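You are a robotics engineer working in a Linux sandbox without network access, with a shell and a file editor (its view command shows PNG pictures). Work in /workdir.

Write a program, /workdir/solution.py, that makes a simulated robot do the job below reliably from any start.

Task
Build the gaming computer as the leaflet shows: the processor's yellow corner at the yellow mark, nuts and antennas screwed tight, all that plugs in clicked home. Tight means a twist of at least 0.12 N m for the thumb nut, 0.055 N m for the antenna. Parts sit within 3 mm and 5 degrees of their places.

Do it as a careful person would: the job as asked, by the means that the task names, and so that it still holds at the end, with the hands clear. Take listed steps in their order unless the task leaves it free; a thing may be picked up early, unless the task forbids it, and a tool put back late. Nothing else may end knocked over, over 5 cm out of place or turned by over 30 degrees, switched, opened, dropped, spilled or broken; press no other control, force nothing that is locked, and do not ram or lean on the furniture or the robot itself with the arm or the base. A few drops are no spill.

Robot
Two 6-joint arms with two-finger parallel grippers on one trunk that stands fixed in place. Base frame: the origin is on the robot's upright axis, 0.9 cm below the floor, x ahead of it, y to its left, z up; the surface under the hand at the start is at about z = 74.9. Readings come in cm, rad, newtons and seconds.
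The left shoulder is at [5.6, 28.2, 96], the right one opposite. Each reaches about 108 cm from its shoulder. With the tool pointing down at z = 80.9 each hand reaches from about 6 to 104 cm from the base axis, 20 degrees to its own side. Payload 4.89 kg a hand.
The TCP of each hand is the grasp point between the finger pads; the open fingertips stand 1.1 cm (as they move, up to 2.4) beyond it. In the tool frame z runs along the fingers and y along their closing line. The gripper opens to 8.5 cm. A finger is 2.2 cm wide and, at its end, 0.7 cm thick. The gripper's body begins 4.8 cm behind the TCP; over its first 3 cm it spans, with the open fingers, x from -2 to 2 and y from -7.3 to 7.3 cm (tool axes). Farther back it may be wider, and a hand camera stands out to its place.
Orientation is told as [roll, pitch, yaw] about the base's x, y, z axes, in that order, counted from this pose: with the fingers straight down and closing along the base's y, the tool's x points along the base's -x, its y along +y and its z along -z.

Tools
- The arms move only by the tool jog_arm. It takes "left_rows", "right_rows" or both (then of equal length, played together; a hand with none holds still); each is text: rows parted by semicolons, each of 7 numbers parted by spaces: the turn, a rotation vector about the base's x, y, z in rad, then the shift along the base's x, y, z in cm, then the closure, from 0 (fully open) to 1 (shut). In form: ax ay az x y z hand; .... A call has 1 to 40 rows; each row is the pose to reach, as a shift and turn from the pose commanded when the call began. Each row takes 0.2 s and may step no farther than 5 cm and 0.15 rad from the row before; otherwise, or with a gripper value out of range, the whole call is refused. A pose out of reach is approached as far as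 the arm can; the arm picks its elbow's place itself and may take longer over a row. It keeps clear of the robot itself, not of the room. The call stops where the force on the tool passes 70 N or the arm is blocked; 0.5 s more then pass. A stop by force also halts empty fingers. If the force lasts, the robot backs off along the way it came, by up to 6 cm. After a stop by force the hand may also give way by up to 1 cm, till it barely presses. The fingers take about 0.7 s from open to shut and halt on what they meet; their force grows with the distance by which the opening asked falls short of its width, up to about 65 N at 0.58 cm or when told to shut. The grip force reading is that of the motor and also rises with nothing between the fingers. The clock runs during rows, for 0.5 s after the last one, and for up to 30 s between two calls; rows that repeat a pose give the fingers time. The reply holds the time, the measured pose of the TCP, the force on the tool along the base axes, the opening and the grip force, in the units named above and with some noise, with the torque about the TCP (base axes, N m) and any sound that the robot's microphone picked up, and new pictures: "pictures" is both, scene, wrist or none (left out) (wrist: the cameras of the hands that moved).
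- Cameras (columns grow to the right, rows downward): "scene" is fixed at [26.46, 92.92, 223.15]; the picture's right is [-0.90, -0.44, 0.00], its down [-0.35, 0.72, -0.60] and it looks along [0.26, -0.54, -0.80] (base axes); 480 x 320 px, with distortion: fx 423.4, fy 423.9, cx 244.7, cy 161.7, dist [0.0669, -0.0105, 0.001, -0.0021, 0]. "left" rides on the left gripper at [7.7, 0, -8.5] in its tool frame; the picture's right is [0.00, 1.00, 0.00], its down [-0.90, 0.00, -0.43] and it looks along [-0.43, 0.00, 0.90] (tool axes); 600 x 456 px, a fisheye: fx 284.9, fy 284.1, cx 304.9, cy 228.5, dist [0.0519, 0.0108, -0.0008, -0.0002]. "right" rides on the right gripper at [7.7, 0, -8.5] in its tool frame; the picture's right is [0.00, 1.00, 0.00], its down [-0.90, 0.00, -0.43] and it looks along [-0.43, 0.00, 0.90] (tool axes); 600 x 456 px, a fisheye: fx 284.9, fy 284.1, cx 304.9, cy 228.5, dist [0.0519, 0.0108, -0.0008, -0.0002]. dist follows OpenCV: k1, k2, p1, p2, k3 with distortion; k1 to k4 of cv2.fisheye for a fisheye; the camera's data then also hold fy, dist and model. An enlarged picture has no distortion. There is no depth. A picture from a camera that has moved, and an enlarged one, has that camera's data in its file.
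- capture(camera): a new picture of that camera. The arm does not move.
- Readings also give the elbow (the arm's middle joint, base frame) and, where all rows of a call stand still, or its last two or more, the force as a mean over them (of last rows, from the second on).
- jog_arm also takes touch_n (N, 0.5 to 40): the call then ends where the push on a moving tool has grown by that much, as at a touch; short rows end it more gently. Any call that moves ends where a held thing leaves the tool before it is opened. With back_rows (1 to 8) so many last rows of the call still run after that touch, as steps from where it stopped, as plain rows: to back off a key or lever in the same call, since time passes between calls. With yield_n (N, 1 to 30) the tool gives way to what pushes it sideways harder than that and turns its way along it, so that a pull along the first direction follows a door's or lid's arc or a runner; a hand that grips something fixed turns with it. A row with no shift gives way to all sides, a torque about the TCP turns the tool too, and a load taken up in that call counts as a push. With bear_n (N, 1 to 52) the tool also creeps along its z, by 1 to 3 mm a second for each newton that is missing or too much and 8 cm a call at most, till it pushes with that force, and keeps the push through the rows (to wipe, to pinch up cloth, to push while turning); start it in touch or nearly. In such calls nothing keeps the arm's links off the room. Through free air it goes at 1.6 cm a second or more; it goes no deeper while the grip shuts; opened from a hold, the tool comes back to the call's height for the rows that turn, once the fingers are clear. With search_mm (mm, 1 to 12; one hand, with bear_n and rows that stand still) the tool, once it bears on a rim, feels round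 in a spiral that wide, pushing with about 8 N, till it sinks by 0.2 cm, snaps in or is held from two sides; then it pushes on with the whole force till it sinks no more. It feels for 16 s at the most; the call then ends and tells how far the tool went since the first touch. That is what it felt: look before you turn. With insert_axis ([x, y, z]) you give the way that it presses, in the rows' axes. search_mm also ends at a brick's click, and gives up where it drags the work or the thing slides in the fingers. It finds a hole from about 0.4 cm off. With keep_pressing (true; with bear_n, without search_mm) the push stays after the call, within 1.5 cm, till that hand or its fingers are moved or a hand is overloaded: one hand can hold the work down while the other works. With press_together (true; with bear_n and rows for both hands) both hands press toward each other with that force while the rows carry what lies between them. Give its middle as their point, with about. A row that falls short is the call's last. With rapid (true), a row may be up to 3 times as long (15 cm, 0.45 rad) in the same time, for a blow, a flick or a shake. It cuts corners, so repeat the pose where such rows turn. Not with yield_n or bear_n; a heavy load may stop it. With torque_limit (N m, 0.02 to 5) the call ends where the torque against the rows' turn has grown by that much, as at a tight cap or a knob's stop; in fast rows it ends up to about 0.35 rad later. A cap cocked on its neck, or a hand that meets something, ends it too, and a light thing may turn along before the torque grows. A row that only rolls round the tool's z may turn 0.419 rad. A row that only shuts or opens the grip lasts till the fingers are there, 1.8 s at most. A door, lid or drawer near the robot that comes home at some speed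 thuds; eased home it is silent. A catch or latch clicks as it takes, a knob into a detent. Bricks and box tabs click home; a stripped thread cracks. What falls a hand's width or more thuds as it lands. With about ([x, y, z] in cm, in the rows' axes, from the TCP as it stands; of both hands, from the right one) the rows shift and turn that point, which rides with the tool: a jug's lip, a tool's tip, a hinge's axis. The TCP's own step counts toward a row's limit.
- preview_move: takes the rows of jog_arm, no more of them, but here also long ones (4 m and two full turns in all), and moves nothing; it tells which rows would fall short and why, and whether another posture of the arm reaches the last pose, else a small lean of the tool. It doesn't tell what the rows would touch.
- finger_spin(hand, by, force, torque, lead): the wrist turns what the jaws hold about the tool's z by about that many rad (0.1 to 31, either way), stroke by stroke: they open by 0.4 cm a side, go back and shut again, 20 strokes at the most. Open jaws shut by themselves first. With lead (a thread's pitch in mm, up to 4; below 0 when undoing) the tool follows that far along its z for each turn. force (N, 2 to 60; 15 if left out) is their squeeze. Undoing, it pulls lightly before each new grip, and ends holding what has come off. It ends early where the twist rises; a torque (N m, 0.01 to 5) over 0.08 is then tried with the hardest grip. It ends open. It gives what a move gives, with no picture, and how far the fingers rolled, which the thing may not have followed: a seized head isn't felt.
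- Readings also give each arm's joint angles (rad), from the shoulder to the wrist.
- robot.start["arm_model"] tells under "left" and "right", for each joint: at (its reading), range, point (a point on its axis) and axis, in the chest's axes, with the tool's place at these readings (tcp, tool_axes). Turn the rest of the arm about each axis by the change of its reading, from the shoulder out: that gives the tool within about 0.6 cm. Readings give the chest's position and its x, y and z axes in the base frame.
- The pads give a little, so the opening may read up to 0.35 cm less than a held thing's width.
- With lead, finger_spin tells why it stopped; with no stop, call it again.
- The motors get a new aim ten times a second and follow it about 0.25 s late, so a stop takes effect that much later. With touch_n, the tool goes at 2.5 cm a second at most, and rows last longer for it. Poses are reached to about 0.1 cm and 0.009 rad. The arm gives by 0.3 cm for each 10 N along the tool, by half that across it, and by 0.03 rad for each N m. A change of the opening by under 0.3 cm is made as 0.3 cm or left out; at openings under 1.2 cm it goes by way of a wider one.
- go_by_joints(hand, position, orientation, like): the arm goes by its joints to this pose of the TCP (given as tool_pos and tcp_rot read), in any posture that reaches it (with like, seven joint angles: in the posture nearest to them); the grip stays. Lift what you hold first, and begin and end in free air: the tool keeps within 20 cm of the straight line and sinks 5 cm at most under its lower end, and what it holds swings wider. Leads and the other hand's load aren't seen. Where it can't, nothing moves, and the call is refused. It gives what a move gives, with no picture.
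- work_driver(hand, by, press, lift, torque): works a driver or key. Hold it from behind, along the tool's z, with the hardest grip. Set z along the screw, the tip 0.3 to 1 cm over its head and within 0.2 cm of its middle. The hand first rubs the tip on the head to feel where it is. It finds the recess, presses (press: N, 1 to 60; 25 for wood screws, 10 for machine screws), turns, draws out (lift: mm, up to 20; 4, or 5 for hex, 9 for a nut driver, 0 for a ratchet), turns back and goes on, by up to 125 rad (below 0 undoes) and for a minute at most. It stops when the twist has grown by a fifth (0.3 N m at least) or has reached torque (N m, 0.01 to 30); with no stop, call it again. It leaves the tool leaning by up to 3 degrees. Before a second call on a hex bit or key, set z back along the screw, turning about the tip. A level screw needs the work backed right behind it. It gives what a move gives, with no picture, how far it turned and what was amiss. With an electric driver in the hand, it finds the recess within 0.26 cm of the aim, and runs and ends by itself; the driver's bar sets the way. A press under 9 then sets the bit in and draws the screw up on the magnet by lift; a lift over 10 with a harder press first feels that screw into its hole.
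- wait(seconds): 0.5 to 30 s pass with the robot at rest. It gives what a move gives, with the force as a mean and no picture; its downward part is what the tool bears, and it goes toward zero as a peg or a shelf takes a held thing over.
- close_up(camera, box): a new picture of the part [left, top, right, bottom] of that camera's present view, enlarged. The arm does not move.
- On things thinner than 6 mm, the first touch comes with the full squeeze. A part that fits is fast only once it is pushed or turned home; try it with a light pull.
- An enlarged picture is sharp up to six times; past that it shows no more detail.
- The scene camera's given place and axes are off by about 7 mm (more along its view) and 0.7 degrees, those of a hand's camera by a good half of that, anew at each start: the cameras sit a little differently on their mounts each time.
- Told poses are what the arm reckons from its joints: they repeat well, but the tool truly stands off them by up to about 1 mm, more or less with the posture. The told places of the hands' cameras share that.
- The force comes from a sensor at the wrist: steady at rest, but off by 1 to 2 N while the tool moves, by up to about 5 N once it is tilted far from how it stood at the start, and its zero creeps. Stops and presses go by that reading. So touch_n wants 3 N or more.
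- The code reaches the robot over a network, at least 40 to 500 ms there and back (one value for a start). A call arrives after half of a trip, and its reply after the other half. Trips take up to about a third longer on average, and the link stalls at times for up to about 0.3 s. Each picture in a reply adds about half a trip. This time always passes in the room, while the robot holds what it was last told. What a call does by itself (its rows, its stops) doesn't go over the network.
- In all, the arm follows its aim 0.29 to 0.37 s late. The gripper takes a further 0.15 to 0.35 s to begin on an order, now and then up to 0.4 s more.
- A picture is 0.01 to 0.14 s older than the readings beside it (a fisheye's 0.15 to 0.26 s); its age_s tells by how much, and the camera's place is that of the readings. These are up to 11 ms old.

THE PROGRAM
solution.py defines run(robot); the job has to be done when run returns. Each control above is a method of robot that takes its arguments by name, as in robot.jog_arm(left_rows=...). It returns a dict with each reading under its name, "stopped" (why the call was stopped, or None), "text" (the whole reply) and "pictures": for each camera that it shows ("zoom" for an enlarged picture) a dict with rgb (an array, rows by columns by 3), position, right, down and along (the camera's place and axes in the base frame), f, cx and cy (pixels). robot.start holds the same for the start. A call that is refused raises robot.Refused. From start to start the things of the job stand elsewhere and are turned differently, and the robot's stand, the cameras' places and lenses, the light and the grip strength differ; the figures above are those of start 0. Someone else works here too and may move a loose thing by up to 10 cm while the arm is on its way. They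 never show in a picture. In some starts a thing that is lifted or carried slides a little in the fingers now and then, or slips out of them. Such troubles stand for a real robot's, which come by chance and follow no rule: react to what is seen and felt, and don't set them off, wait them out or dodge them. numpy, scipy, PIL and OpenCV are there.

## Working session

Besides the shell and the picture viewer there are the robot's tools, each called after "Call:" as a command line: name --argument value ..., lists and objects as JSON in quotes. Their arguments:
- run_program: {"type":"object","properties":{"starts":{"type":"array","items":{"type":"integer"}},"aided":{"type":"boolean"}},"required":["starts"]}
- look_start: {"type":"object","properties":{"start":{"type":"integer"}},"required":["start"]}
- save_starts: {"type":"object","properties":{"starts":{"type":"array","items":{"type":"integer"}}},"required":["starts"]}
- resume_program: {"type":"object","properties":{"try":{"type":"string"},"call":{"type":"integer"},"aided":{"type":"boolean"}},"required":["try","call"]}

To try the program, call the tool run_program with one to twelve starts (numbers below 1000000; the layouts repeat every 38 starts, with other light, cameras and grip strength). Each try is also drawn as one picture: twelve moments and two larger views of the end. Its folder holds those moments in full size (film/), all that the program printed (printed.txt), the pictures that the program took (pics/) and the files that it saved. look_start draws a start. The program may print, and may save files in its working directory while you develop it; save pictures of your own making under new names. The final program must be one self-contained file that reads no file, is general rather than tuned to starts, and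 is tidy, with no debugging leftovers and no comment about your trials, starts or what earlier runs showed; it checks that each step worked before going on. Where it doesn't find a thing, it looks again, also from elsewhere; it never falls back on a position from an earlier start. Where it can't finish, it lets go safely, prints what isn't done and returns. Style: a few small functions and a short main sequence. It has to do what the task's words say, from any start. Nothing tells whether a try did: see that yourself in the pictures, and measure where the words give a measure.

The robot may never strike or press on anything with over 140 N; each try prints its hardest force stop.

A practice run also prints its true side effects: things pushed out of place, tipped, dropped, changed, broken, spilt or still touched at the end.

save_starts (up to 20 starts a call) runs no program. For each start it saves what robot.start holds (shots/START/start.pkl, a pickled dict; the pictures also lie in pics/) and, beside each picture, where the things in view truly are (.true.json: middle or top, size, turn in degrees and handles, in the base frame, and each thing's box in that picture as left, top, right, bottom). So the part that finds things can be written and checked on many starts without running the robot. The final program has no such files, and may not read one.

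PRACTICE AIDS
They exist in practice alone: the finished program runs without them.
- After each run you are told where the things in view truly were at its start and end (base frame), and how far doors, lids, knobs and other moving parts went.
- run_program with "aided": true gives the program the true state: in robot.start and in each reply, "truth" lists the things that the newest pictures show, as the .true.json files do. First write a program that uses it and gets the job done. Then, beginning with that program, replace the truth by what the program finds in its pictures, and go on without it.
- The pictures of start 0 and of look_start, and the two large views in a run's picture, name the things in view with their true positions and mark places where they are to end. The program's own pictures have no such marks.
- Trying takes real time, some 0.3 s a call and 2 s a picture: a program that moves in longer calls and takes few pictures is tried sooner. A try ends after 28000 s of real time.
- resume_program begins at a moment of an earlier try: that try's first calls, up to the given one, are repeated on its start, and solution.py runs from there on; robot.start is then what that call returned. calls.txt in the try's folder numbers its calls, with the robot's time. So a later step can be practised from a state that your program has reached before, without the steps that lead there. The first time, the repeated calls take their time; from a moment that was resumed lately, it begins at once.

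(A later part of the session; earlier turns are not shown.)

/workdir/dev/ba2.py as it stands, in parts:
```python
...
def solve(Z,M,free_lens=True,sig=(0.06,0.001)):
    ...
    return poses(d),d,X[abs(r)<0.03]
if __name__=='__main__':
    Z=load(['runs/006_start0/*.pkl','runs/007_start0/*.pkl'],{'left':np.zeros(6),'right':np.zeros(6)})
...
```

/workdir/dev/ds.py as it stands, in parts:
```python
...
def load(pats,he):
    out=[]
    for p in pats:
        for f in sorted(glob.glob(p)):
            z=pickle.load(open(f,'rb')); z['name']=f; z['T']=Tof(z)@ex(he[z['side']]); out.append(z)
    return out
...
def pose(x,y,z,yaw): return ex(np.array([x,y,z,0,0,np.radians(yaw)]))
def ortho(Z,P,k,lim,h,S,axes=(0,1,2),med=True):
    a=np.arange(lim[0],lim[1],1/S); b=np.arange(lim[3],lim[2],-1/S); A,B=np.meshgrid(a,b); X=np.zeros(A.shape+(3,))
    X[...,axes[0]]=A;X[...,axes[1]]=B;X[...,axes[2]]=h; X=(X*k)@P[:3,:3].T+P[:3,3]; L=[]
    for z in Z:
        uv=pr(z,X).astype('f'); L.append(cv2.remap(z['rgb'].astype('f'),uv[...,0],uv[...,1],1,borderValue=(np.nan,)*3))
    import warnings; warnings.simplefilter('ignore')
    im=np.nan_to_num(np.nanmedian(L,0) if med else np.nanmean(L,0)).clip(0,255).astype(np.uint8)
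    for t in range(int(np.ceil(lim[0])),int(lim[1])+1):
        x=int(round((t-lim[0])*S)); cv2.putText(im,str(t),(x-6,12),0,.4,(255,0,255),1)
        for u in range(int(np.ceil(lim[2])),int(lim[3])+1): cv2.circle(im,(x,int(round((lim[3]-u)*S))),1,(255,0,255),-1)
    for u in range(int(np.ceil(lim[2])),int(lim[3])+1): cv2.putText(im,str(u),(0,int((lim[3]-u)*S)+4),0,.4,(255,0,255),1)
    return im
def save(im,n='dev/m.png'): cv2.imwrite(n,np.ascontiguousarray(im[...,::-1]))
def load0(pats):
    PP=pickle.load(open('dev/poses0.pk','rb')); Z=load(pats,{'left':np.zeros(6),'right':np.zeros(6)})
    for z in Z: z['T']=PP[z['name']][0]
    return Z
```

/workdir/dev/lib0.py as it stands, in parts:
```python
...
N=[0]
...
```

View /workdir/dev/m.png

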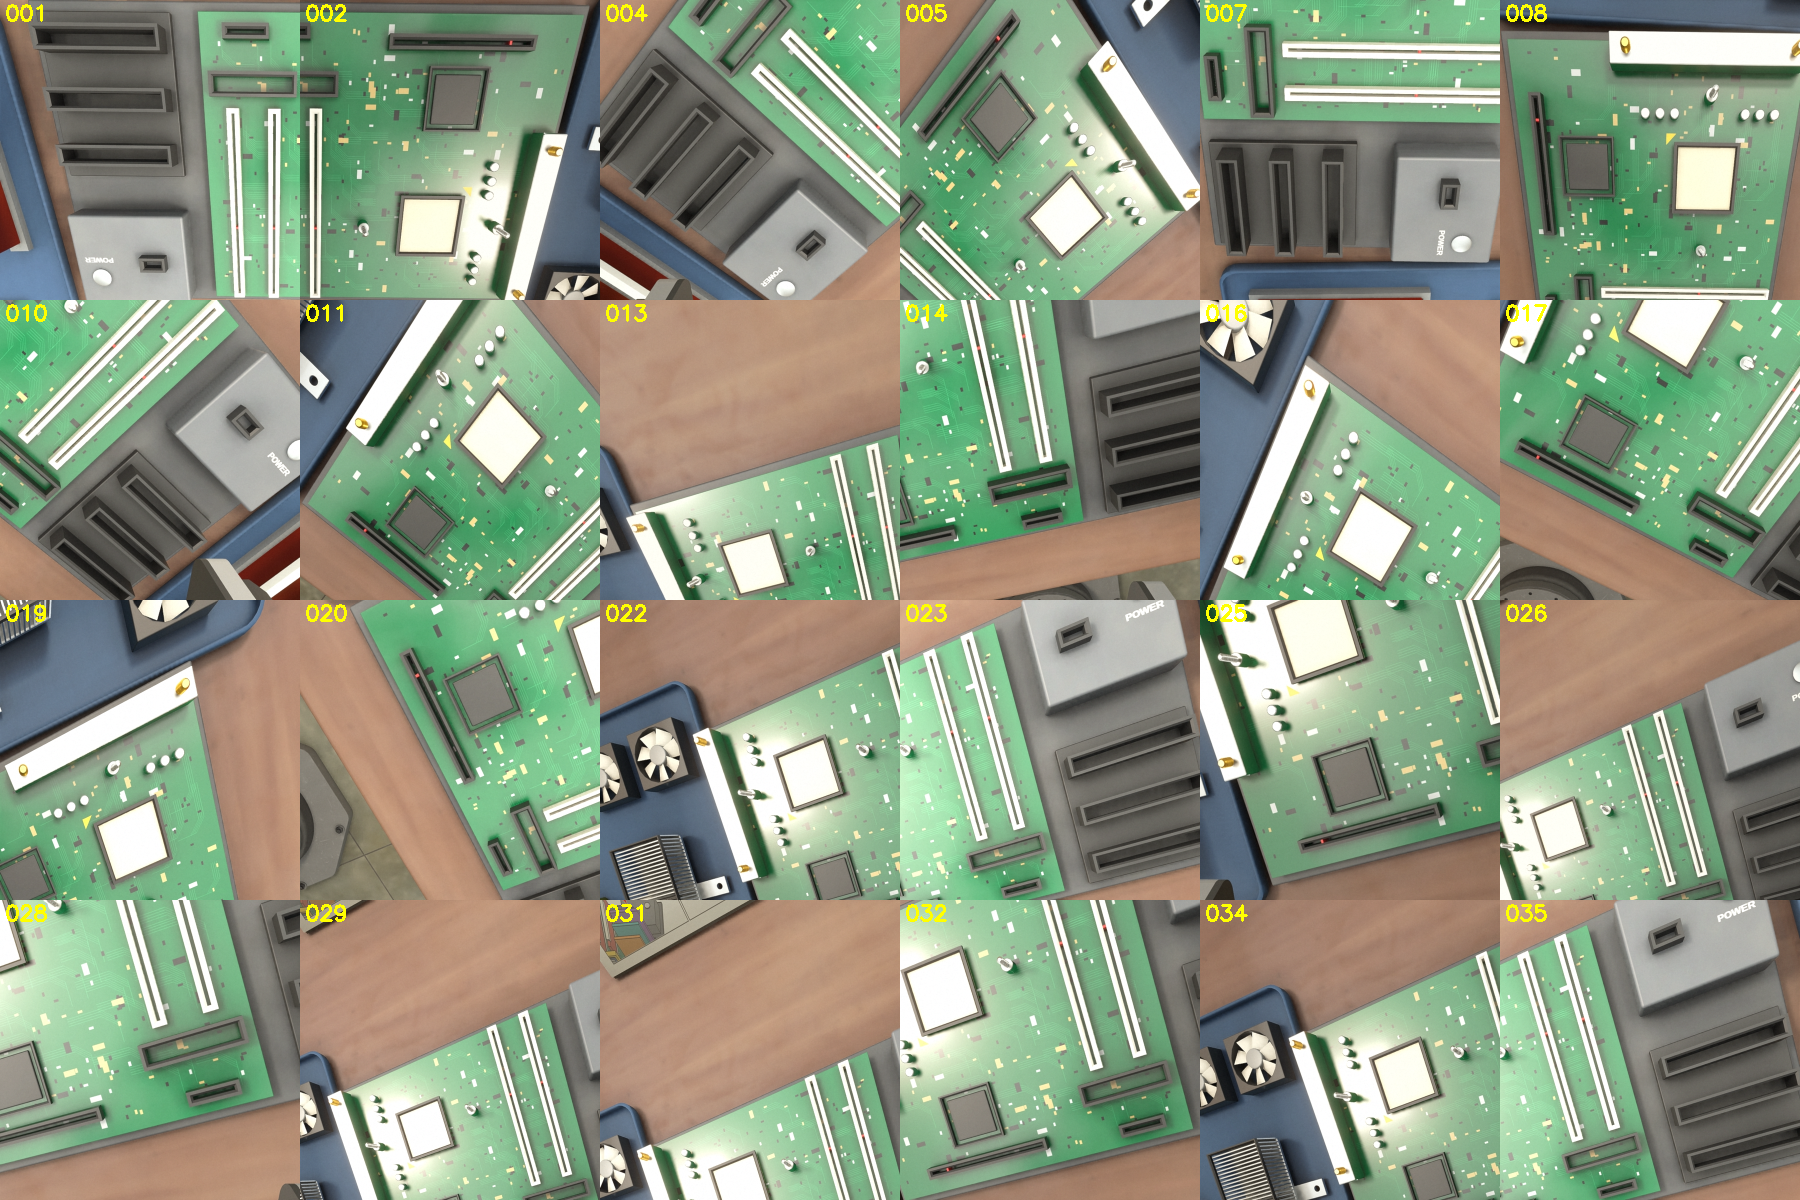

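```bash
cd /workdir; python3 - <<'E'
s=open('dev/ds.py').read()
s=s.replace("    im=np.nan_to_num(np.nanmedian(L,0) if med else np.nanmean(L,0)).clip(0,255).astype(np.uint8)\n","    im=np.vstack([np.nan_to_num((np.nanmedian if med else np.nanmean)([l[i:i+40] for l in L],0)).clip(0,255).astype(np.uint8) for i in range(0,len(L[0]),40)])\n")
s=s.replace("borderValue=(np.nan,)*3))","borderValue=(np.nan,)*3).astype(np.float16))")
open('dev/ds.py','w').write(s)
E
rm dev/m.png; python3 -u -W ignore - <<'E'
import sys; sys.path.insert(0,'dev')
from ds import *
Z=load0(['runs/006_start0/*.pkl','runs/007_start0/*.pkl']); Z.sort(key=lambda z:(z['name'][:12],z['name'][-7:]))
I,J,A,B=pickle.load(open('dev/M0.pk','rb')); T=np.array([z['T'] for z in Z])
a=np.einsum('nij,nj->ni',T[I,:3,:3],A);b=np.einsum('nij,nj->ni',T[J,:3,:3],B);n=np.cross(a,b); nn=np.linalg.norm(n,axis=1)+1e-9; D=T[J,:3,3]-T[I,:3,3]
r=(D*n).sum(1)/nn; t=(np.cross(D,b)*n).sum(1)/nn**2; X=T[I,:3,3]+a*t[:,None]
X=X[(abs(r)<0.02)&(nn>0.3)]
for y0 in(-2,4,10):
  print([ (x0,float(round(np.median(X[(abs(X[:,0]-x0)<1.5)&(abs(X[:,1]-y0)<3)&(abs(X[:,2]-76.2)<.25),2]),3))) for x0 in range(69,88,3)])
Z=load0(['runs/006_start0/fr_00*.pkl','runs/006_start0/fr_01[01]*.pkl','runs/007_start0/fr_01*.pkl'])
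save(ortho(Z,pose(77.7,2.2,74.9,-90),0.994,(-17.5,17.5,-11.5,11.5),1.85,46))
E
ls -la dev/m.png
```

```text
[(69, 76.409), (72, 76.374), (75, 76.043), (78, 76.327), (81, nan), (84, nan), (87, nan)]
[(69, 76.328), (72, nan), (75, 76.274), (78, nan), (81, 76.325), (84, nan), (87, nan)]
[(69, 76.284), (72, 76.271), (75, 76.104), (78, 76.362), (81, nan), (84, nan), (87, nan)]
-rw-r--r-- 1 agent agent 1868119 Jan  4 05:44 dev/m.png
```

View /workdir/dev/m.png

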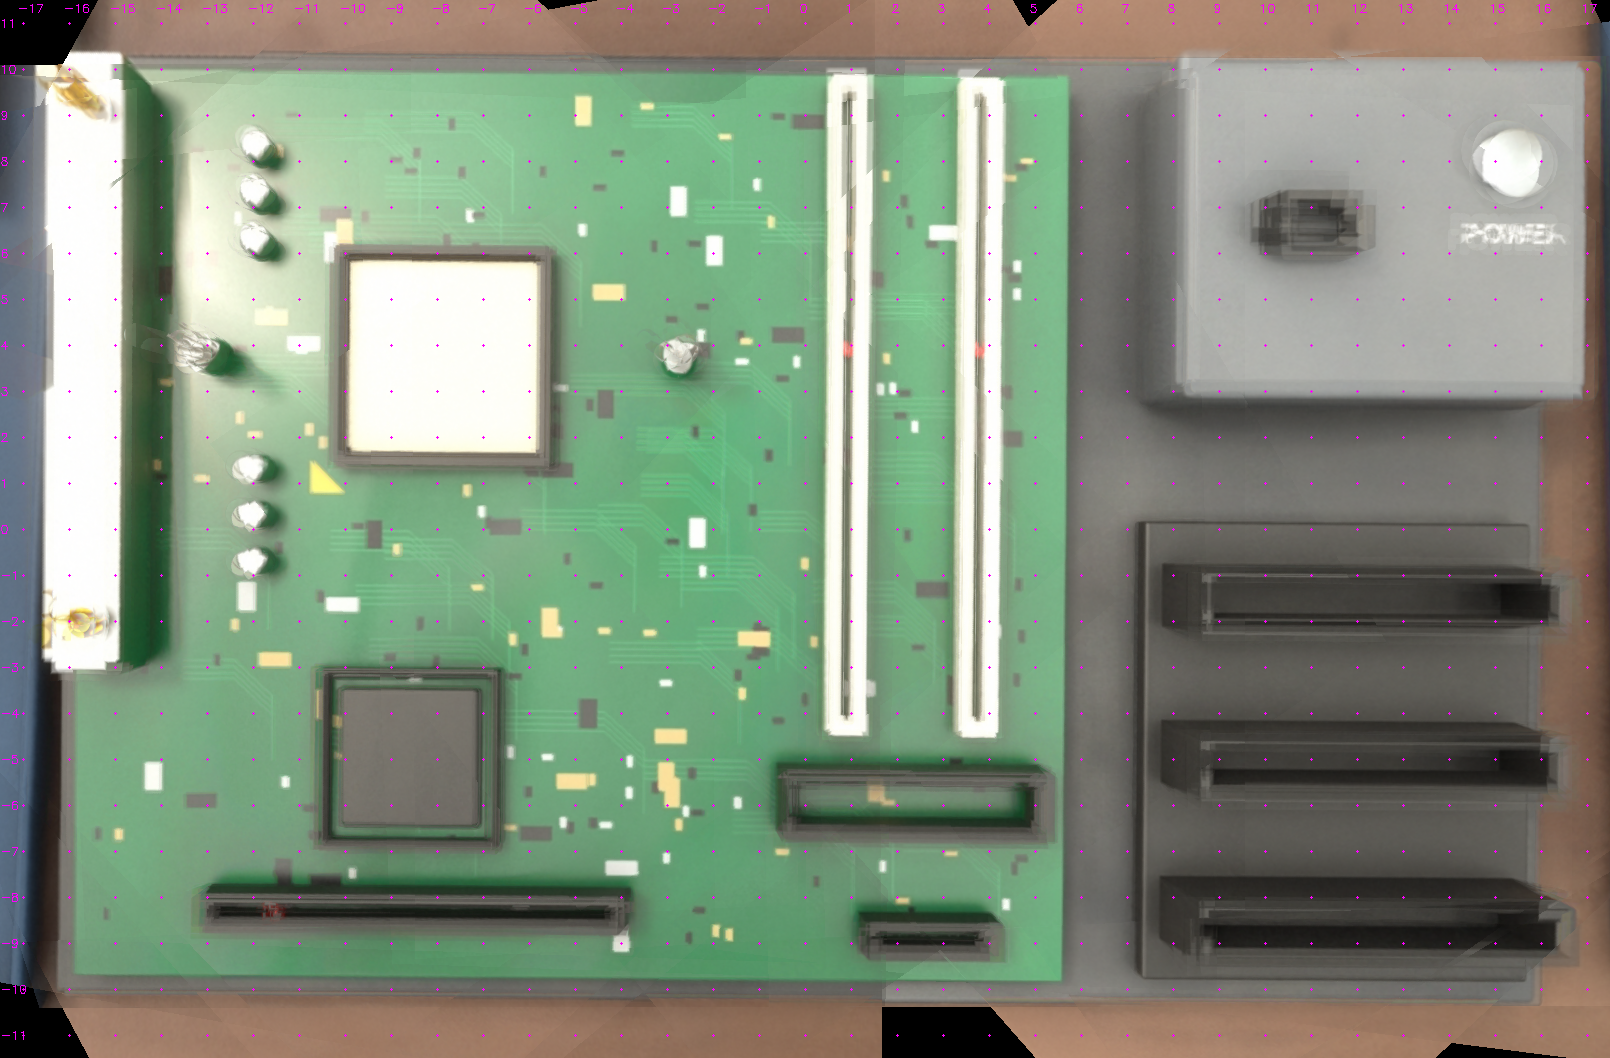

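```bash
cd /workdir; mkdir -p src; cat > src/a_geom.py <<'E'
import itertools

import cv2
import numpy as np
from scipy.spatial.transform import Rotation

X, Y, Z = np.eye(3)


def pose(shift=(0, 0, 0), turn=(0, 0, 0)):
    """A 4 x 4 pose from a shift (cm) and a rotation vector (rad)."""
    T = np.eye(4)
    T[:3, :3] = Rotation.from_rotvec(turn).as_matrix()
    T[:3, 3] = shift
    return T


def from_axes(x, y, z, origin=(0, 0, 0)):
    T = np.eye(4)
    u, _, v = np.linalg.svd(np.c_[x, y, z])
    T[:3, :3], T[:3, 3] = u @ v, origin
    return T


def inv(T):
    return np.linalg.inv(T)


def apply(T, points):
    return np.asarray(points, float) @ T[:3, :3].T + T[:3, 3]


def shifted(T, shift):
    return pose(shift) @ T


def rotvec(T):
    return Rotation.from_matrix(T[:3, :3]).as_rotvec()


def norm(v):
    return np.linalg.norm(v, axis=-1)


def unit(v):
    return v / (norm(v)[..., None] + 1e-12)


def wrap(angle):
    return (angle + np.pi) % (2 * np.pi) - np.pi


def heading(v):
    return np.arctan2(v[1], v[0])


E
cat > dev/fitlib.py <<'E'
import sys; sys.path.insert(0,'/workdir/dev'); sys.path.insert(0,'/workdir/src')
from ds import load0,load,ortho,save,pickle,glob
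from a_geom import *
np.set_printoptions(precision=3,suppress=True,linewidth=200)
# prim: (kind,x,y,w,d,z0,z1) kind b box, c cylinder(w=dia), m mark(rect at z1), o circle mark
def edges(prim,ref,step=0.35):
    kind,x,y,w,d,z0,z1=prim; P=[];D=[];A=[];B=[];C=[]
    if kind in 'co':
        a=np.arange(24)*np.pi/12; V=np.c_[x+w/2*np.cos(a),y+w/2*np.sin(a)]; L=np.full(24,ref[3]*0.13)
    else:
        V=np.array([[x-w/2,y-d/2],[x+w/2,y-d/2],[x+w/2,y+d/2],[x-w/2,y+d/2]]); L=np.array([ref[3],ref[4]]*2)
    V=np.c_[V,np.zeros(len(V))]; E=np.roll(V,-1,0)-V; N=np.cross(unit(E),Z)
    def add(p,q,l,a,b,c):
        n=max(1,int(l/step)); t=(np.arange(n)+.5)/n
        P.extend(p+np.outer(t,q-p)); D.extend([unit(q-p)]*n); A.extend([a]*n); B.extend([b]*n); C.extend([c]*n)
    for i in range(len(V)):
        if kind in 'mo': add(V[i]+Z*z1,V[i]+E[i]+Z*z1,L[i],Z,Z,2); continue
        add(V[i]+Z*z1,V[i]+E[i]+Z*z1,L[i],Z,N[i],1); add(V[i]+Z*z0,V[i]+E[i]+Z*z0,L[i],-Z,N[i],1)
        add(V[i]+Z*z0,V[i]+Z*z1,ref[6]-ref[5],N[i],N[i-1],int(kind=='b'))
    return [np.array(v) for v in(P,D,A,B,C)]
def boxes(prims):
    return np.array([[[p[1]-p[3]*s,p[2]-(p[4] if p[0]=='b' else p[3])*s,p[5]],[p[1]+p[3]*s,p[2]+(p[4] if p[0]=='b' else p[3])*s,p[6]]] for p in prims if p[0] in 'bc' for s in [.5 if p[0]=='b' else .36]])
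def hidden(P,eye,bx):
    d=(eye-P)[:,None,:]+1e-9; a=(bx[None,:,0]+.03-P[:,None])/d; b=(bx[None,:,1]-.03-P[:,None])/d
    t0=np.minimum(a,b).max(2); t1=np.maximum(a,b).min(2); return ((t0<t1)&(t1>0)&(t0<1)).any(1)
def vis(E,eye,bx):
    P,D,A,B,C=E; a=((eye-P)*A).sum(1)>0; b=((eye-P)*B).sum(1)>0
    return np.where(C>0,a|b,a^b)&~hidden(P+np.where(C[:,None]==2,Z*0.25,0.04*(A+B)),eye,bx)
def px(z,W):
    c=apply(inv(z['T']),W); return np.c_[z['cx']+z['f']*c[:,0]/c[:,2],z['cy']+z['f']*c[:,1]/c[:,2]]
def prof(z,uv,tn,R):
    if 'im' not in z: z['im']=cv2.GaussianBlur(np.sqrt(z['rgb'].astype('f')+12),(0,0),0.8)
    n=np.c_[-tn[:,1],tn[:,0]]; t=np.arange(-R-2,R+2.1,.5); S=0
    for s in(-3,-1.5,0,1.5,3):
        q=(uv[:,None]+t[None,:,None]*n[:,None]+s*tn[:,None]).astype('f'); S=S+cv2.remap(z['im'],q[...,0],q[...,1],1,borderMode=cv2.BORDER_REPLICATE)/5
    g=norm(S[:,2:]-S[:,:-2]); m=(g[:,1:-1]>g[:,:-2])&(g[:,1:-1]>=g[:,2:]); g0=g[:,1:-1]
    off=.25*(g[:,:-2]-g[:,2:])/(g[:,:-2]+g[:,2:]-2*g0-1e-6)
    return t[2:-2]+np.clip(off,-.25,.25),m*g0**2/(g0**2+0.2**2),n
def fit(build,x0,sig,views,others=None,R=12,tries=3000,only=None,verbose=False):
    """build(x)->(T,prims)"""
    x=np.array(x0,float); sig=np.array(sig,float); ref=build(x)[1]; free=np.nonzero(sig)[0]
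    def pts(x):
        T,pr=build(x); E=[edges(p,r) for i,(p,r) in enumerate(zip(pr,ref)) if only is None or i in only]; E=[np.concatenate([e[j] for e in E]) for j in range(5)]; return T,pr,E
    for it,RR in enumerate((R,4,3)):
        T,pr,E=pts(x); W=apply(T,E[0]); Wd=[]
        for j in free:
            xx=x.copy(); xx[j]+=sig[j]*.01; T2,_,E2=pts(xx); Wd.append(apply(T2,E2[0]))
        TT=[];SS=[];JJ=[]
        for z in views:
            ok=vis(E,apply(inv(T),z['T'][:3,3]),boxes(pr)); uv=px(z,W); h,w=z['rgb'].shape[:2]
            ok&=(uv>6).all(1)&(uv<[w-6,h-6]).all(1)
            if not ok.any(): continue
            uv=uv[ok]; tn=unit(px(z,apply(T,E[0][ok]+.01*E[1][ok]))-uv); t,s,n=prof(z,uv,tn,RR)
            TT.append(t);SS.append(s);JJ.append(np.stack([((px(z,w_[ok])-uv)*n).sum(1)*100 for w_ in Wd],1))
        t,s,J=map(np.concatenate,(TT,SS,JJ)); c=np.zeros(len(free)); c0=(x-x0)[free]/sig[free]
        if it==0 and tries:
            tab=cv2.GaussianBlur(s.astype('f'),(0,0),sigmaX=3,sigmaY=0.01); rng=np.random.default_rng(0); sub=rng.permutation(len(t))[:1500]
            def sc(H): 
                k=np.rint((H@J[sub].T-t[0].round(1)[0]*0+RR+1)*2).astype(int); return (tab[sub,k.clip(0,tab.shape[1]-1)]*((k>=0)&(k<tab.shape[1]))).mean(1)
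            H=rng.normal(size=(tries,len(free))); H[0]=0
            for sp in(.4,.25,.15,.08):
                top=H[np.argsort(-sc(H))[:20]]; H=np.r_[top,np.repeat(top,tries//40,0)+sp*rng.normal(size=(20*(tries//40),len(free)))]
            c=H[np.argmax(sc(H))]
        for sg in (2,1.5,1.2,1,1,.8,.8):
            w=s*np.exp(-.5*((t-(J@c)[:,None])/sg)**2); w/=w.sum(1,keepdims=True)+.15; ws=w.sum(1); m=(w*t).sum(1)/(ws+1e-9)
            c=np.linalg.solve((J*ws[:,None]).T@J+np.eye(len(c)),J.T@(ws*m)-c0)
        x[free]+=c*sig[free]
    return x,ws.mean()
def draw(z,T,prims,col=(255,0,255),up=2,im=None):
    E=[edges(p,p,.08) for p in prims]; E=[np.concatenate([e[j] for e in E]) for j in range(5)]
    ok=vis(E,apply(inv(T),z['T'][:3,3]),boxes(prims)); uv=px(z,apply(T,E[0][ok]))
    if im is None: im=cv2.resize((255*(z['rgb']/255.)**.75).astype(np.uint8),None,fx=up,fy=up,interpolation=cv2.INTER_CUBIC)
    q=np.rint((uv+.5)*up-.5).astype(int); q=q[(q>=0).all(1)&(q<im.shape[1::-1]).all(1)]; im[q[:,1],q[:,0]]=col
    return im
def scaled(T,k): return T@np.diag([k,k,k,1])
def refine(T,prims,views,i,sig,**kw):
    def build(x):
        p=list(prims); p[i]=(prims[i][0],*x); return T,p
    x,q=fit(build,prims[i][1:],sig,views,only=[i],**kw); prims[i]=(prims[i][0],*[round(float(v),3) for v in x]); return q
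def tile(ims,n,size=None):
    h=max(i.shape[0] for i in ims);w=max(i.shape[1] for i in ims); ims=[np.pad(i,((0,h-i.shape[0]),(0,w-i.shape[1]),(0,0))) for i in ims]
    while len(ims)%n: ims.append(ims[0]*0)
    return np.vstack([np.hstack(ims[i:i+n]) for i in range(0,len(ims),n)])
E
cat > dev/m1.py <<'E'
from fitlib import *
V=load0(['runs/006_start0/fr_0*.pkl','runs/007_start0/fr_*.pkl'])
T=scaled(pose([77.7,2.2,74.9],[0,0,-np.pi/2-0.004]),0.994)
M={'base':('b',0,0,33,21,0,1.2),'board':('b',-5.1,0,21.5,19.7,1.65,1.85),'io':('b',-14.7,3.6,1.5,12.2,1.85,3.6),
'psu':('b',11.6,6.2,8,7,1.2,3.8),'port':('b',10.3,6.2,1.8,1.1,3.8,4.6),'bayb':('b',11.8,-5,8.6,10,1.2,1.6),
'bay1':('b',11.8,-1.5,7.7,1.4,1.6,3.6),'bay2':('b',11.8,-5,7.7,1.4,1.6,3.6),'bay3':('b',11.8,-8.5,7.7,1.4,1.6,3.6),
'mem1':('b',.95,2.7,.85,14,1.85,2.45),'mem2':('b',3.7,2.7,.85,14,1.85,2.45),'pow':('b',2.3,-5.9,5.7,1.5,1.85,2.6),'snd':('b',2.7,-8.7,2.9,.85,1.85,2.5),
'gpu':('b',-8.3,-8.2,9.1,.8,1.85,2.6),'hs':('b',-8.5,-5,3.9,3.9,1.85,2.35),'cpu':('b',-7.8,3.8,4.7,4.7,1.85,2.2),
'st1':('c',-12.8,3.8,.7,0,1.85,3),'st2':('c',-2.8,3.8,.7,0,1.85,3),'an1':('c',-14.7,8.7,.6,0,3.6,4.4),'an2':('c',-14.7,-1.5,.6,0,3.6,4.4)}
names=list(M); P=list(M.values())
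for i,n in enumerate(names):
    c=P[i][0]=='c'
    q=refine(T,P,V,i,[.25,.25,.1 if c else .2,0 if c else .2,0,.35],R=22); print(n,P[i],round(q,2),flush=True)
pickle.dump((T,names,P),open('dev/frame1.pk','wb'))
g=lambda s:[z for z in V if z['name'].endswith(s)][0]
save(tile([draw(g(s),T,P,up=1.5) for s in('006_start0/fr_007.pkl','007_start0/fr_003.pkl')],2))
E
time python3 dev/m1.py
```

```text
base ('b', -0.026, 0.037, 32.746, 20.787, 0.0, 1.306) 0.75
board ('b', -5.301, 0.046, 21.763, 19.516, 1.65, 2.081) 0.74
io ('b', -14.936, 3.264, 1.582, 12.418, 1.85, 3.656) 0.84
psu ('b', 11.594, 6.178, 8.327, 6.92, 1.2, 3.581) 0.77
port ('b', 9.783, 6.158, 1.884, 1.121, 3.8, 4.52) 0.82
bayb ('b', 11.56, -4.787, 8.351, 9.932, 1.2, 1.854) 0.82
bay1 ('b', 11.57, -1.499, 7.665, 1.176, 1.6, 3.679) 0.8
bay2 ('b', 11.486, -4.632, 7.497, 1.051, 1.6, 3.637) 0.76
bay3 ('b', 11.543, -8.179, 7.645, 1.366, 1.6, 3.671) 0.84
mem1 ('b', 0.818, 2.625, 0.851, 13.969, 1.85, 2.673) 0.84
mem2 ('b', 3.77, 2.621, 0.541, 13.994, 1.85, 2.632) 0.81
pow ('b', 2.186, -5.667, 5.667, 1.277, 1.85, 3.074) 0.83
snd ('b', 2.575, -8.654, 2.88, 0.828, 1.85, 2.864) 0.85
gpu ('b', -8.32, -8.12, 9.105, 0.208, 1.85, 2.748) 0.77
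hs ('b', -8.567, -4.898, 3.686, 3.549, 1.85, 2.267) 0.8
cpu ('b', -7.865, 3.633, 4.426, 4.255, 1.85, 2.649) 0.82
st1 ('c', -12.737, 3.658, 0.772, 0.0, 1.85, 3.112) 0.82
st2 ('c', -2.774, 3.624, 0.774, 0.0, 1.85, 3.091) 0.82
an1 ('c', -14.731, 8.596, 0.003, 0.0, 3.6, 4.547) 0.76
an2 ('c', -14.873, -1.81, 0.326, 0.0, 3.6, 3.774) 0.68
real	0m4.325s
user	0m7.315s
sys	0m0.285s
```

```bash
cd /workdir; cat > dev/m2.py <<'E'
from fitlib import *
import pickle as pk
V=load0(['runs/006_start0/fr_0*.pkl','runs/007_start0/fr_*.pkl'])
T,names,P=pk.load(open('dev/frame1.pk','rb')); M=dict(zip(names,P))
def slot(x,y,w,d,z0,z1,flat,ch,dz): return [('b',x,y,w,d,z0,z1),('m',x,y,w-2*flat,d-2*flat,z1,z1),('m',x,y,w-2*flat-2*ch,d-2*flat-2*ch,z1-dz,z1-dz)]
S={'port':(9.78,6.16,1.88,1.12,3.6,4.52),'bay1':(11.55,-1.4,7.65,1.37,1.85,3.67),'bay2':(11.55,-4.8,7.65,1.37,1.85,3.67),'bay3':(11.55,-8.18,7.65,1.37,1.85,3.67),
'mem1':(.82,2.62,.85,13.97,1.88,2.66),'mem2':(3.62,2.62,.85,13.97,1.88,2.66),'pow':(2.19,-5.78,5.67,1.5,1.88,3.07),'snd':(2.58,-8.65,2.88,.83,1.88,2.86),
'gpu':(-8.32,-8.12,9.1,.83,1.88,2.75),'hs':(-8.57,-4.9,3.86,3.86,1.88,2.3),'cpu':(-7.77,3.63,4.65,4.65,1.88,2.6)}
out={}
for n,s in S.items():
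    fl,ch=(.1,.1) if n=='hs' else (.17,.14)
    x,q=fit(lambda x:(T,slot(*x)),list(s)+[fl,ch,ch],[.06,.06,.05,.05,.08,.15,.03,.03,.04],V,R=8)
    print(n,x,round(q,2)); out[n]=x
ims=[]
Vs=load0(['runs/006_start0/fr_00[78].pkl','runs/007_start0/fr_00[123].pkl','runs/007_start0/fr_00[567].pkl'])
P=[M[n] for n in('base','board','io','psu','bayb','st1','st2')]+sum([slot(*x) for x in out.values()],[])
g=lambda s:[z for z in V if z['name'].endswith(s)][0]
save(tile([draw(g(s),T,P,up=1.6) for s in('007_start0/fr_001.pkl','007_start0/fr_003.pkl')],2))
pk.dump(out,open('dev/slots.pk','wb'))
E
python3 dev/m2.py
```

```text
port [9.797 6.171 1.878 1.113 3.71  4.501 0.188 0.12  0.126] 0.83
bay1 [11.567 -1.403  7.663  1.365  1.9    3.691  0.192  0.119  0.133] 0.82
bay2 [11.556 -4.791  7.661  1.364  1.894  3.686  0.191  0.115  0.145] 0.81
bay3 [11.546 -8.179  7.655  1.364  1.885  3.676  0.19   0.087  0.223] 0.81
mem1 [ 0.815  2.627  0.844 13.974  2.115  2.614  0.329 -0.     0.06 ] 0.83
mem2 [ 3.605  2.615  0.853 13.972  2.12   2.626  0.334 -0.002  0.064] 0.82
pow [ 2.188 -5.761  5.667  1.464  2.078  3.073  0.188  0.119  0.137] 0.83
snd [ 2.576 -8.653  2.878  0.827  2.076  2.871  0.19   0.121  0.13 ] 0.83
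gpu [-8.288 -8.124  9.062  0.828  2.085  2.877  0.191  0.119  0.133] 0.83
hs [-8.48  -4.922  3.799  3.793  1.905  2.344  0.168  0.002 -0.028] 0.8
cpu [-7.752  3.64   4.668  4.667  1.785  2.612  0.201  0.106  0.152] 0.84
```

View /workdir/dev/m.png

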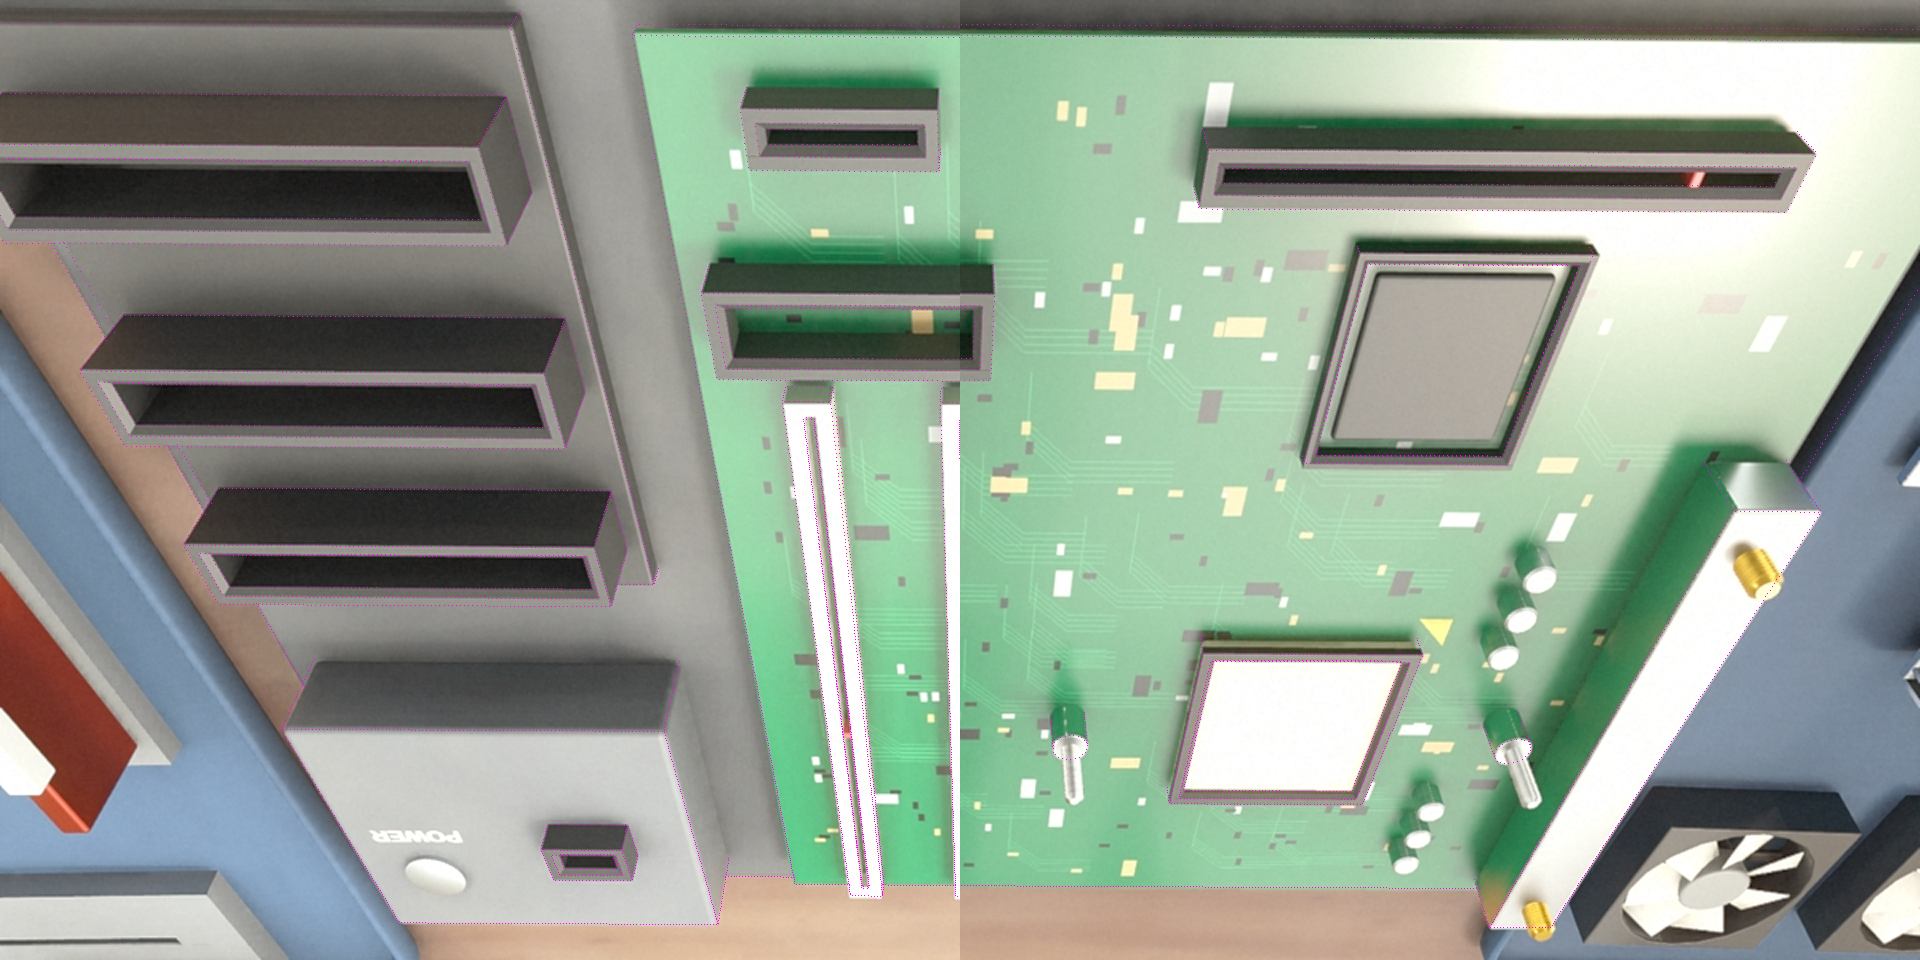

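```bash
cd /workdir; cat > dev/mont.py <<'E'
import sys,pickle,glob,cv2,numpy as np
def mont(fs,n,s,out='dev/m.png'):
    ims=[]
    for f in fs:
        i=pickle.load(open(f,'rb'))['rgb'] if f.endswith('pkl') else cv2.imread(f)[...,::-1]
        k=s/max(i.shape[:2]); i=cv2.resize(i,None,fx=k,fy=k,interpolation=3); i=np.pad(i,((0,max(0,s-i.shape[0])),(0,max(0,s-i.shape[1])),(0,0)))[:s,:s].copy()
        cv2.putText(i,f.split('/')[-1][:-4],(3,14),0,.5,(255,255,0),1); ims.append(i)
    while len(ims)%n: ims.append(ims[0]*0)
    cv2.imwrite(out,np.vstack([np.hstack(ims[i:i+n]) for i in range(0,len(ims),n)])[...,::-1])
if __name__=='__main__': mont(sys.argv[3:],int(sys.argv[1]),int(sys.argv[2]))
E
ls runs/007_start0/{lt,rt,gc}*.pkl | xargs -n1 basename | tr '\n' ' '; cd /workdir; D=runs/007_start0; python3 dev/mont.py 4 480 $D/lt_02[4-7].pkl $D/lt_04[0-3].pkl $D/rt_05[5-7].pkl $D/gc_058.pkl
```

```text
gc_054.pkl gc_058.pkl gc_062.pkl gc_066.pkl gc_070.pkl gc_074.pkl lt_020.pkl lt_021.pkl lt_022.pkl lt_023.pkl lt_024.pkl lt_025.pkl lt_026.pkl lt_027.pkl lt_028.pkl lt_029.pkl lt_030.pkl lt_031.pkl lt_032.pkl lt_033.pkl lt_034.pkl lt_035.pkl lt_036.pkl lt_037.pkl lt_038.pkl lt_039.pkl lt_040.pkl lt_041.pkl lt_042.pkl lt_043.pkl rt_051.pkl rt_052.pkl rt_053.pkl rt_055.pkl rt_056.pkl rt_057.pkl rt_059.pkl rt_060.pkl rt_061.pkl rt_063.pkl rt_064.pkl rt_065.pkl rt_067.pkl rt_068.pkl rt_069.pkl rt_071.pkl rt_072.pkl rt_073.pkl 
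```

View /workdir/dev/m.png

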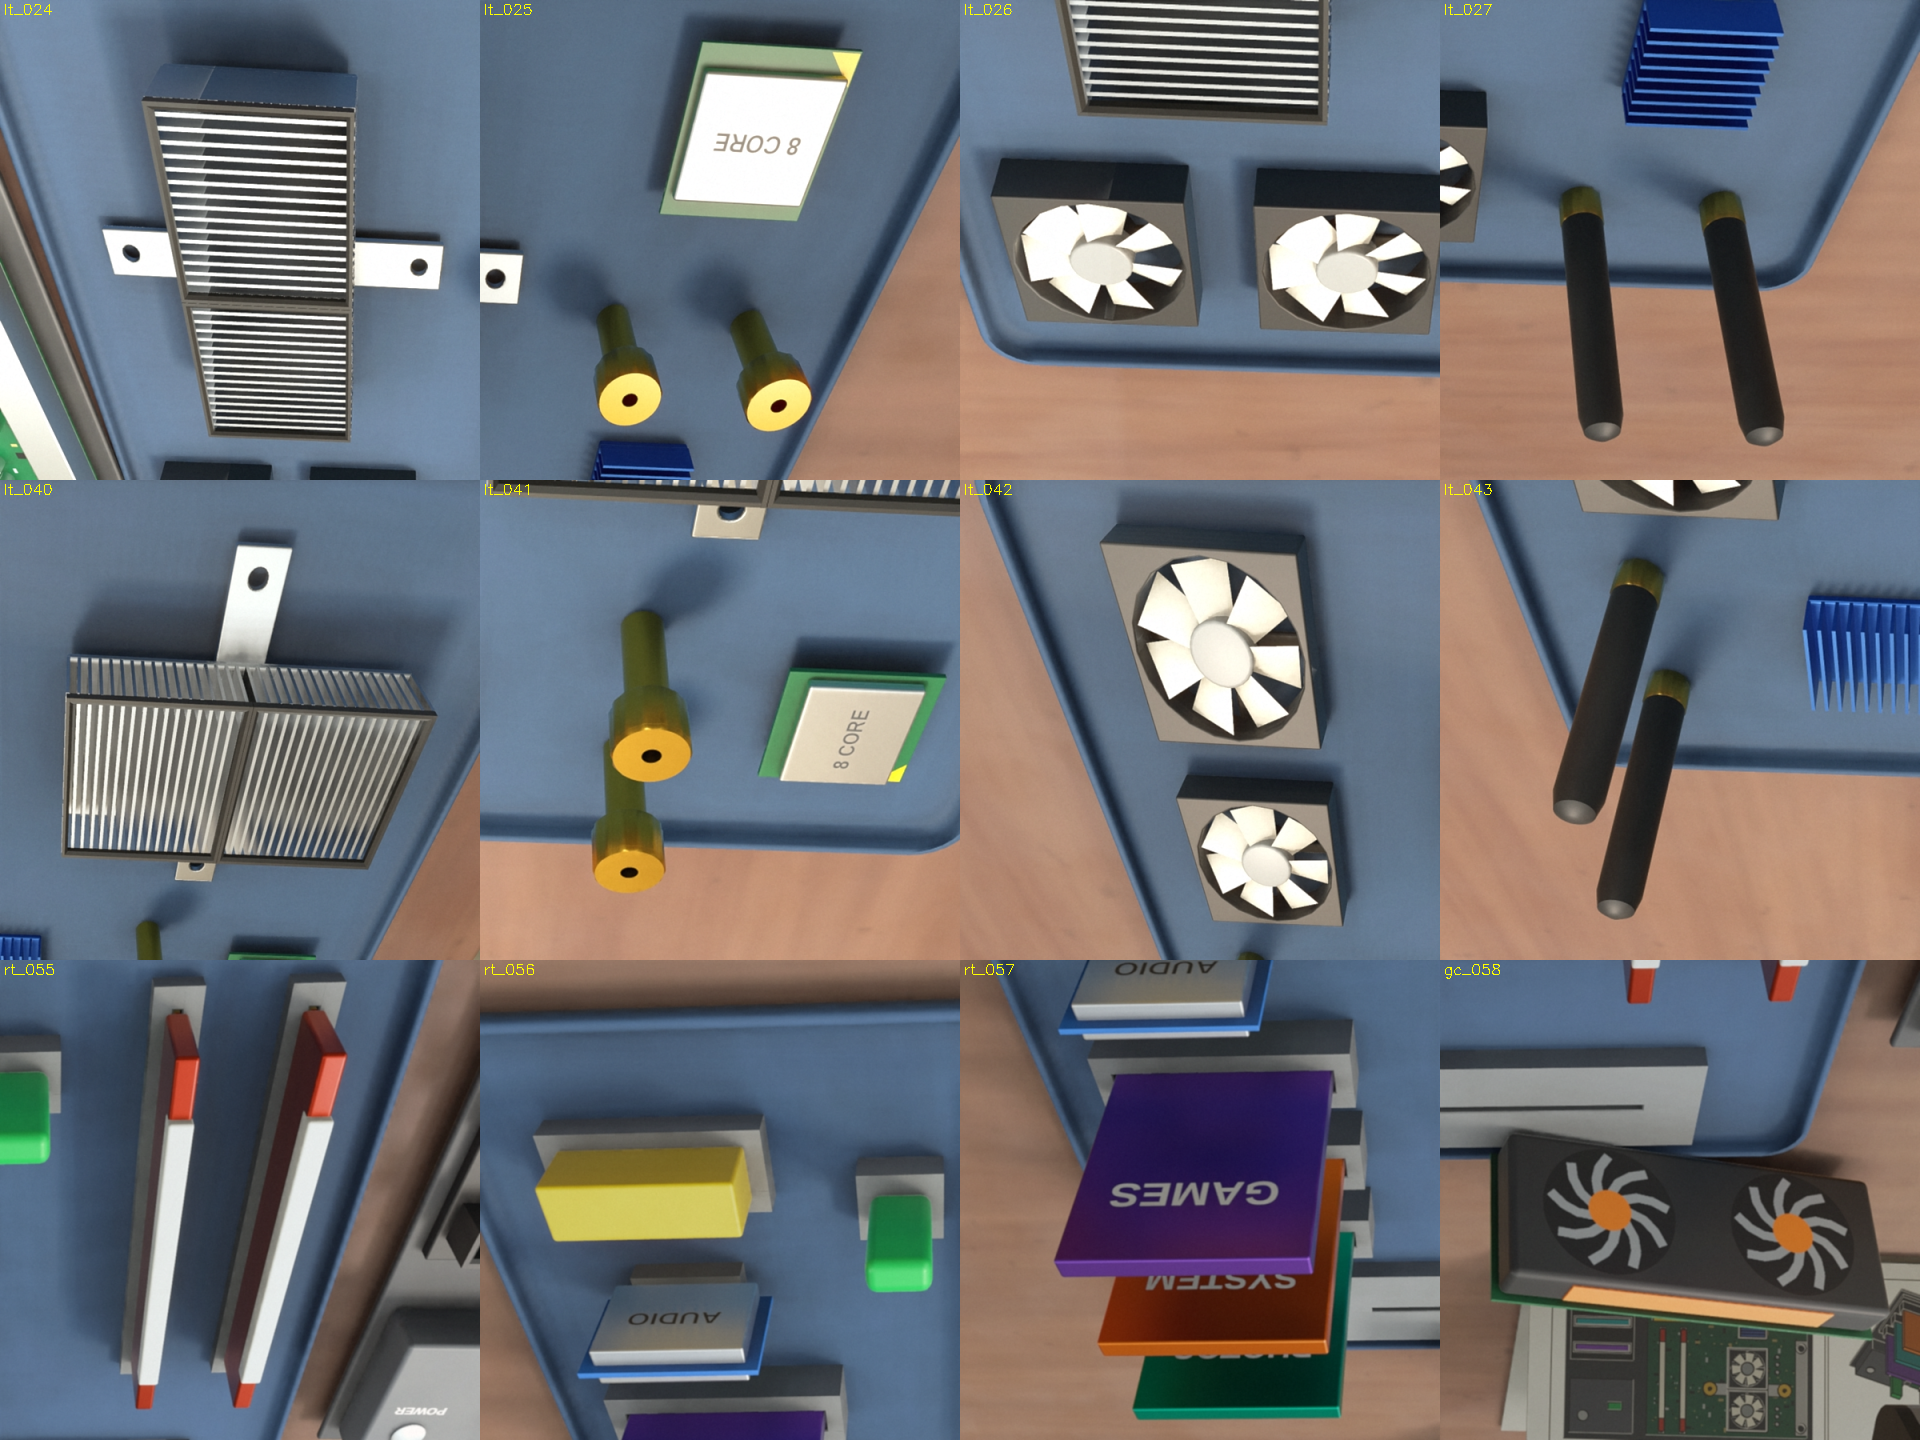

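```bash
cd /workdir; cat > dev/m3.py <<'E'
from fitlib import *
import pickle as pk
V=load0(['runs/007_start0/lt_*.pkl'])
k=0.9905
def P(x,y,z,yaw): return scaled(pose([x,y,z],[0,0,np.radians(yaw)]),k)
def go(name,p0,build,x0,sig,R=20):
    x,q=fit(lambda x:(P(*x[:4]),build(*x[4:])),list(p0)+list(x0),[.12,.12,0,1]+list(sig),V,R=R)
    print(name,x[:4],x[4:],round(q,2),flush=True); return P(*x[:4]),build(*x[4:])
if __name__=='__main__':
  O=[]
  O.append(go('cpu',(71.6,38.6,76.1,-92.5),lambda w,h,a,b,t:[('b',0,0,w,w,0,h),('b',0,0,a,b,h,t)],[4,.16,3.4,3,.5],[.05,.1,.1,.1,.1]))
  O.append(go('cooler',(75.4,27,75.3,-92.5),lambda w,d,z0,z1,L,tw,t,hx,hd,f,c,e:[('b',0,0,w,d,z0,z1),('b',0,0,L,tw,t-.3,t),('o',hx,0,hd,0,t,t),('o',-hx,0,hd,0,t,t),('m',0,c,f,f,z1-e,z1-e),('m',0,-c,f,f,z1-e,z1-e)],[5.5,11,.6,3.5,11.6,1.6,.4,5,.6,5.05,2.75,.1],[.1,.1,.3,.1,.1,.1,.2,.05,.05,.05,.05,.1]))
  for p in((88,29.7),(87.7,22.9)): O.append(go('fan',(*p,75.3,-92.5),lambda w,h,c,e:[('b',0,0,w,w,0,h),('o',0,0,c,0,h,h),('o',0,0,e,0,h,h)],[5,1.5,4.7,1.7],[.05,.1,.1,.1]))
  O.append(go('hs',(83.8,37.8,75.3,-92.5),lambda w,d,h:[('b',0,0,w,d,0,h)],[3.4,3.4,1.5],[.05,.05,.1]))
  for p in((77.4,40.4),(77.2,35.9)): O.append(go('nut',(*p,75.3,-92.5),lambda a,b,h,t,c:[('c',0,0,a,0,0,h),('c',0,0,b,0,h,t),('o',0,0,c,0,t,t)],[1.1,1.9,3.1,4.4,.45],[.1,.05,.2,.1,.05]))
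  for p in((90.3,39.9),(90.2,35.4)): O.append(go('ant',(*p,75.3,-92.5),lambda a,b,h,t,c:[('c',0,0,a,0,0,h),('c',0,0,b,0,h,t),('c',0,0,c,0,t,8.6)],[1.25,1.2,.9,8.2,.9],[.1,.1,.2,.2,.1]))
  ims=[]
  for s in('024','040','025','027','026','021'):
    z=[z for z in V if z['name'].endswith(s+'.pkl')][0]; im=None
    for T,pr in O: im=draw(z,T,pr,im=im,up=1.05)
    ims.append(im)
  save(tile(ims,3))
E
python3 dev/m3.py
```

```text
cpu [ 71.764  38.604  76.1   -92.638] [3.984 0.238 3.555 2.925 0.52 ] 0.73
cooler [ 75.497  27.037  75.3   -92.535] [ 5.276 10.774  0.577  3.587 11.559  1.528  0.641  5.001  0.593  5.069  2.752  0.118] 0.76
fan [ 88.042  29.732  75.3   -92.622] [4.968 1.549 4.706 1.694] 0.72
fan [ 87.739  22.993  75.3   -92.688] [4.973 1.541 4.701 1.699] 0.69
hs [ 84.008  37.851  75.3   -92.667] [3.31  3.311 1.463] 0.72
nut [ 77.524  40.403  75.3   -93.015] [1.062 1.835 3.049 4.499 0.447] 0.7
nut [ 77.343  35.941  75.3   -93.061] [1.068 1.829 3.032 4.499 0.448] 0.69
ant [ 90.403  39.894  75.3   -92.467] [1.288 1.267 1.158 7.961 1.007] 0.63
ant [ 90.218  35.453  75.3   -91.677] [1.287 1.266 1.146 7.921 1.003] 0.64
```

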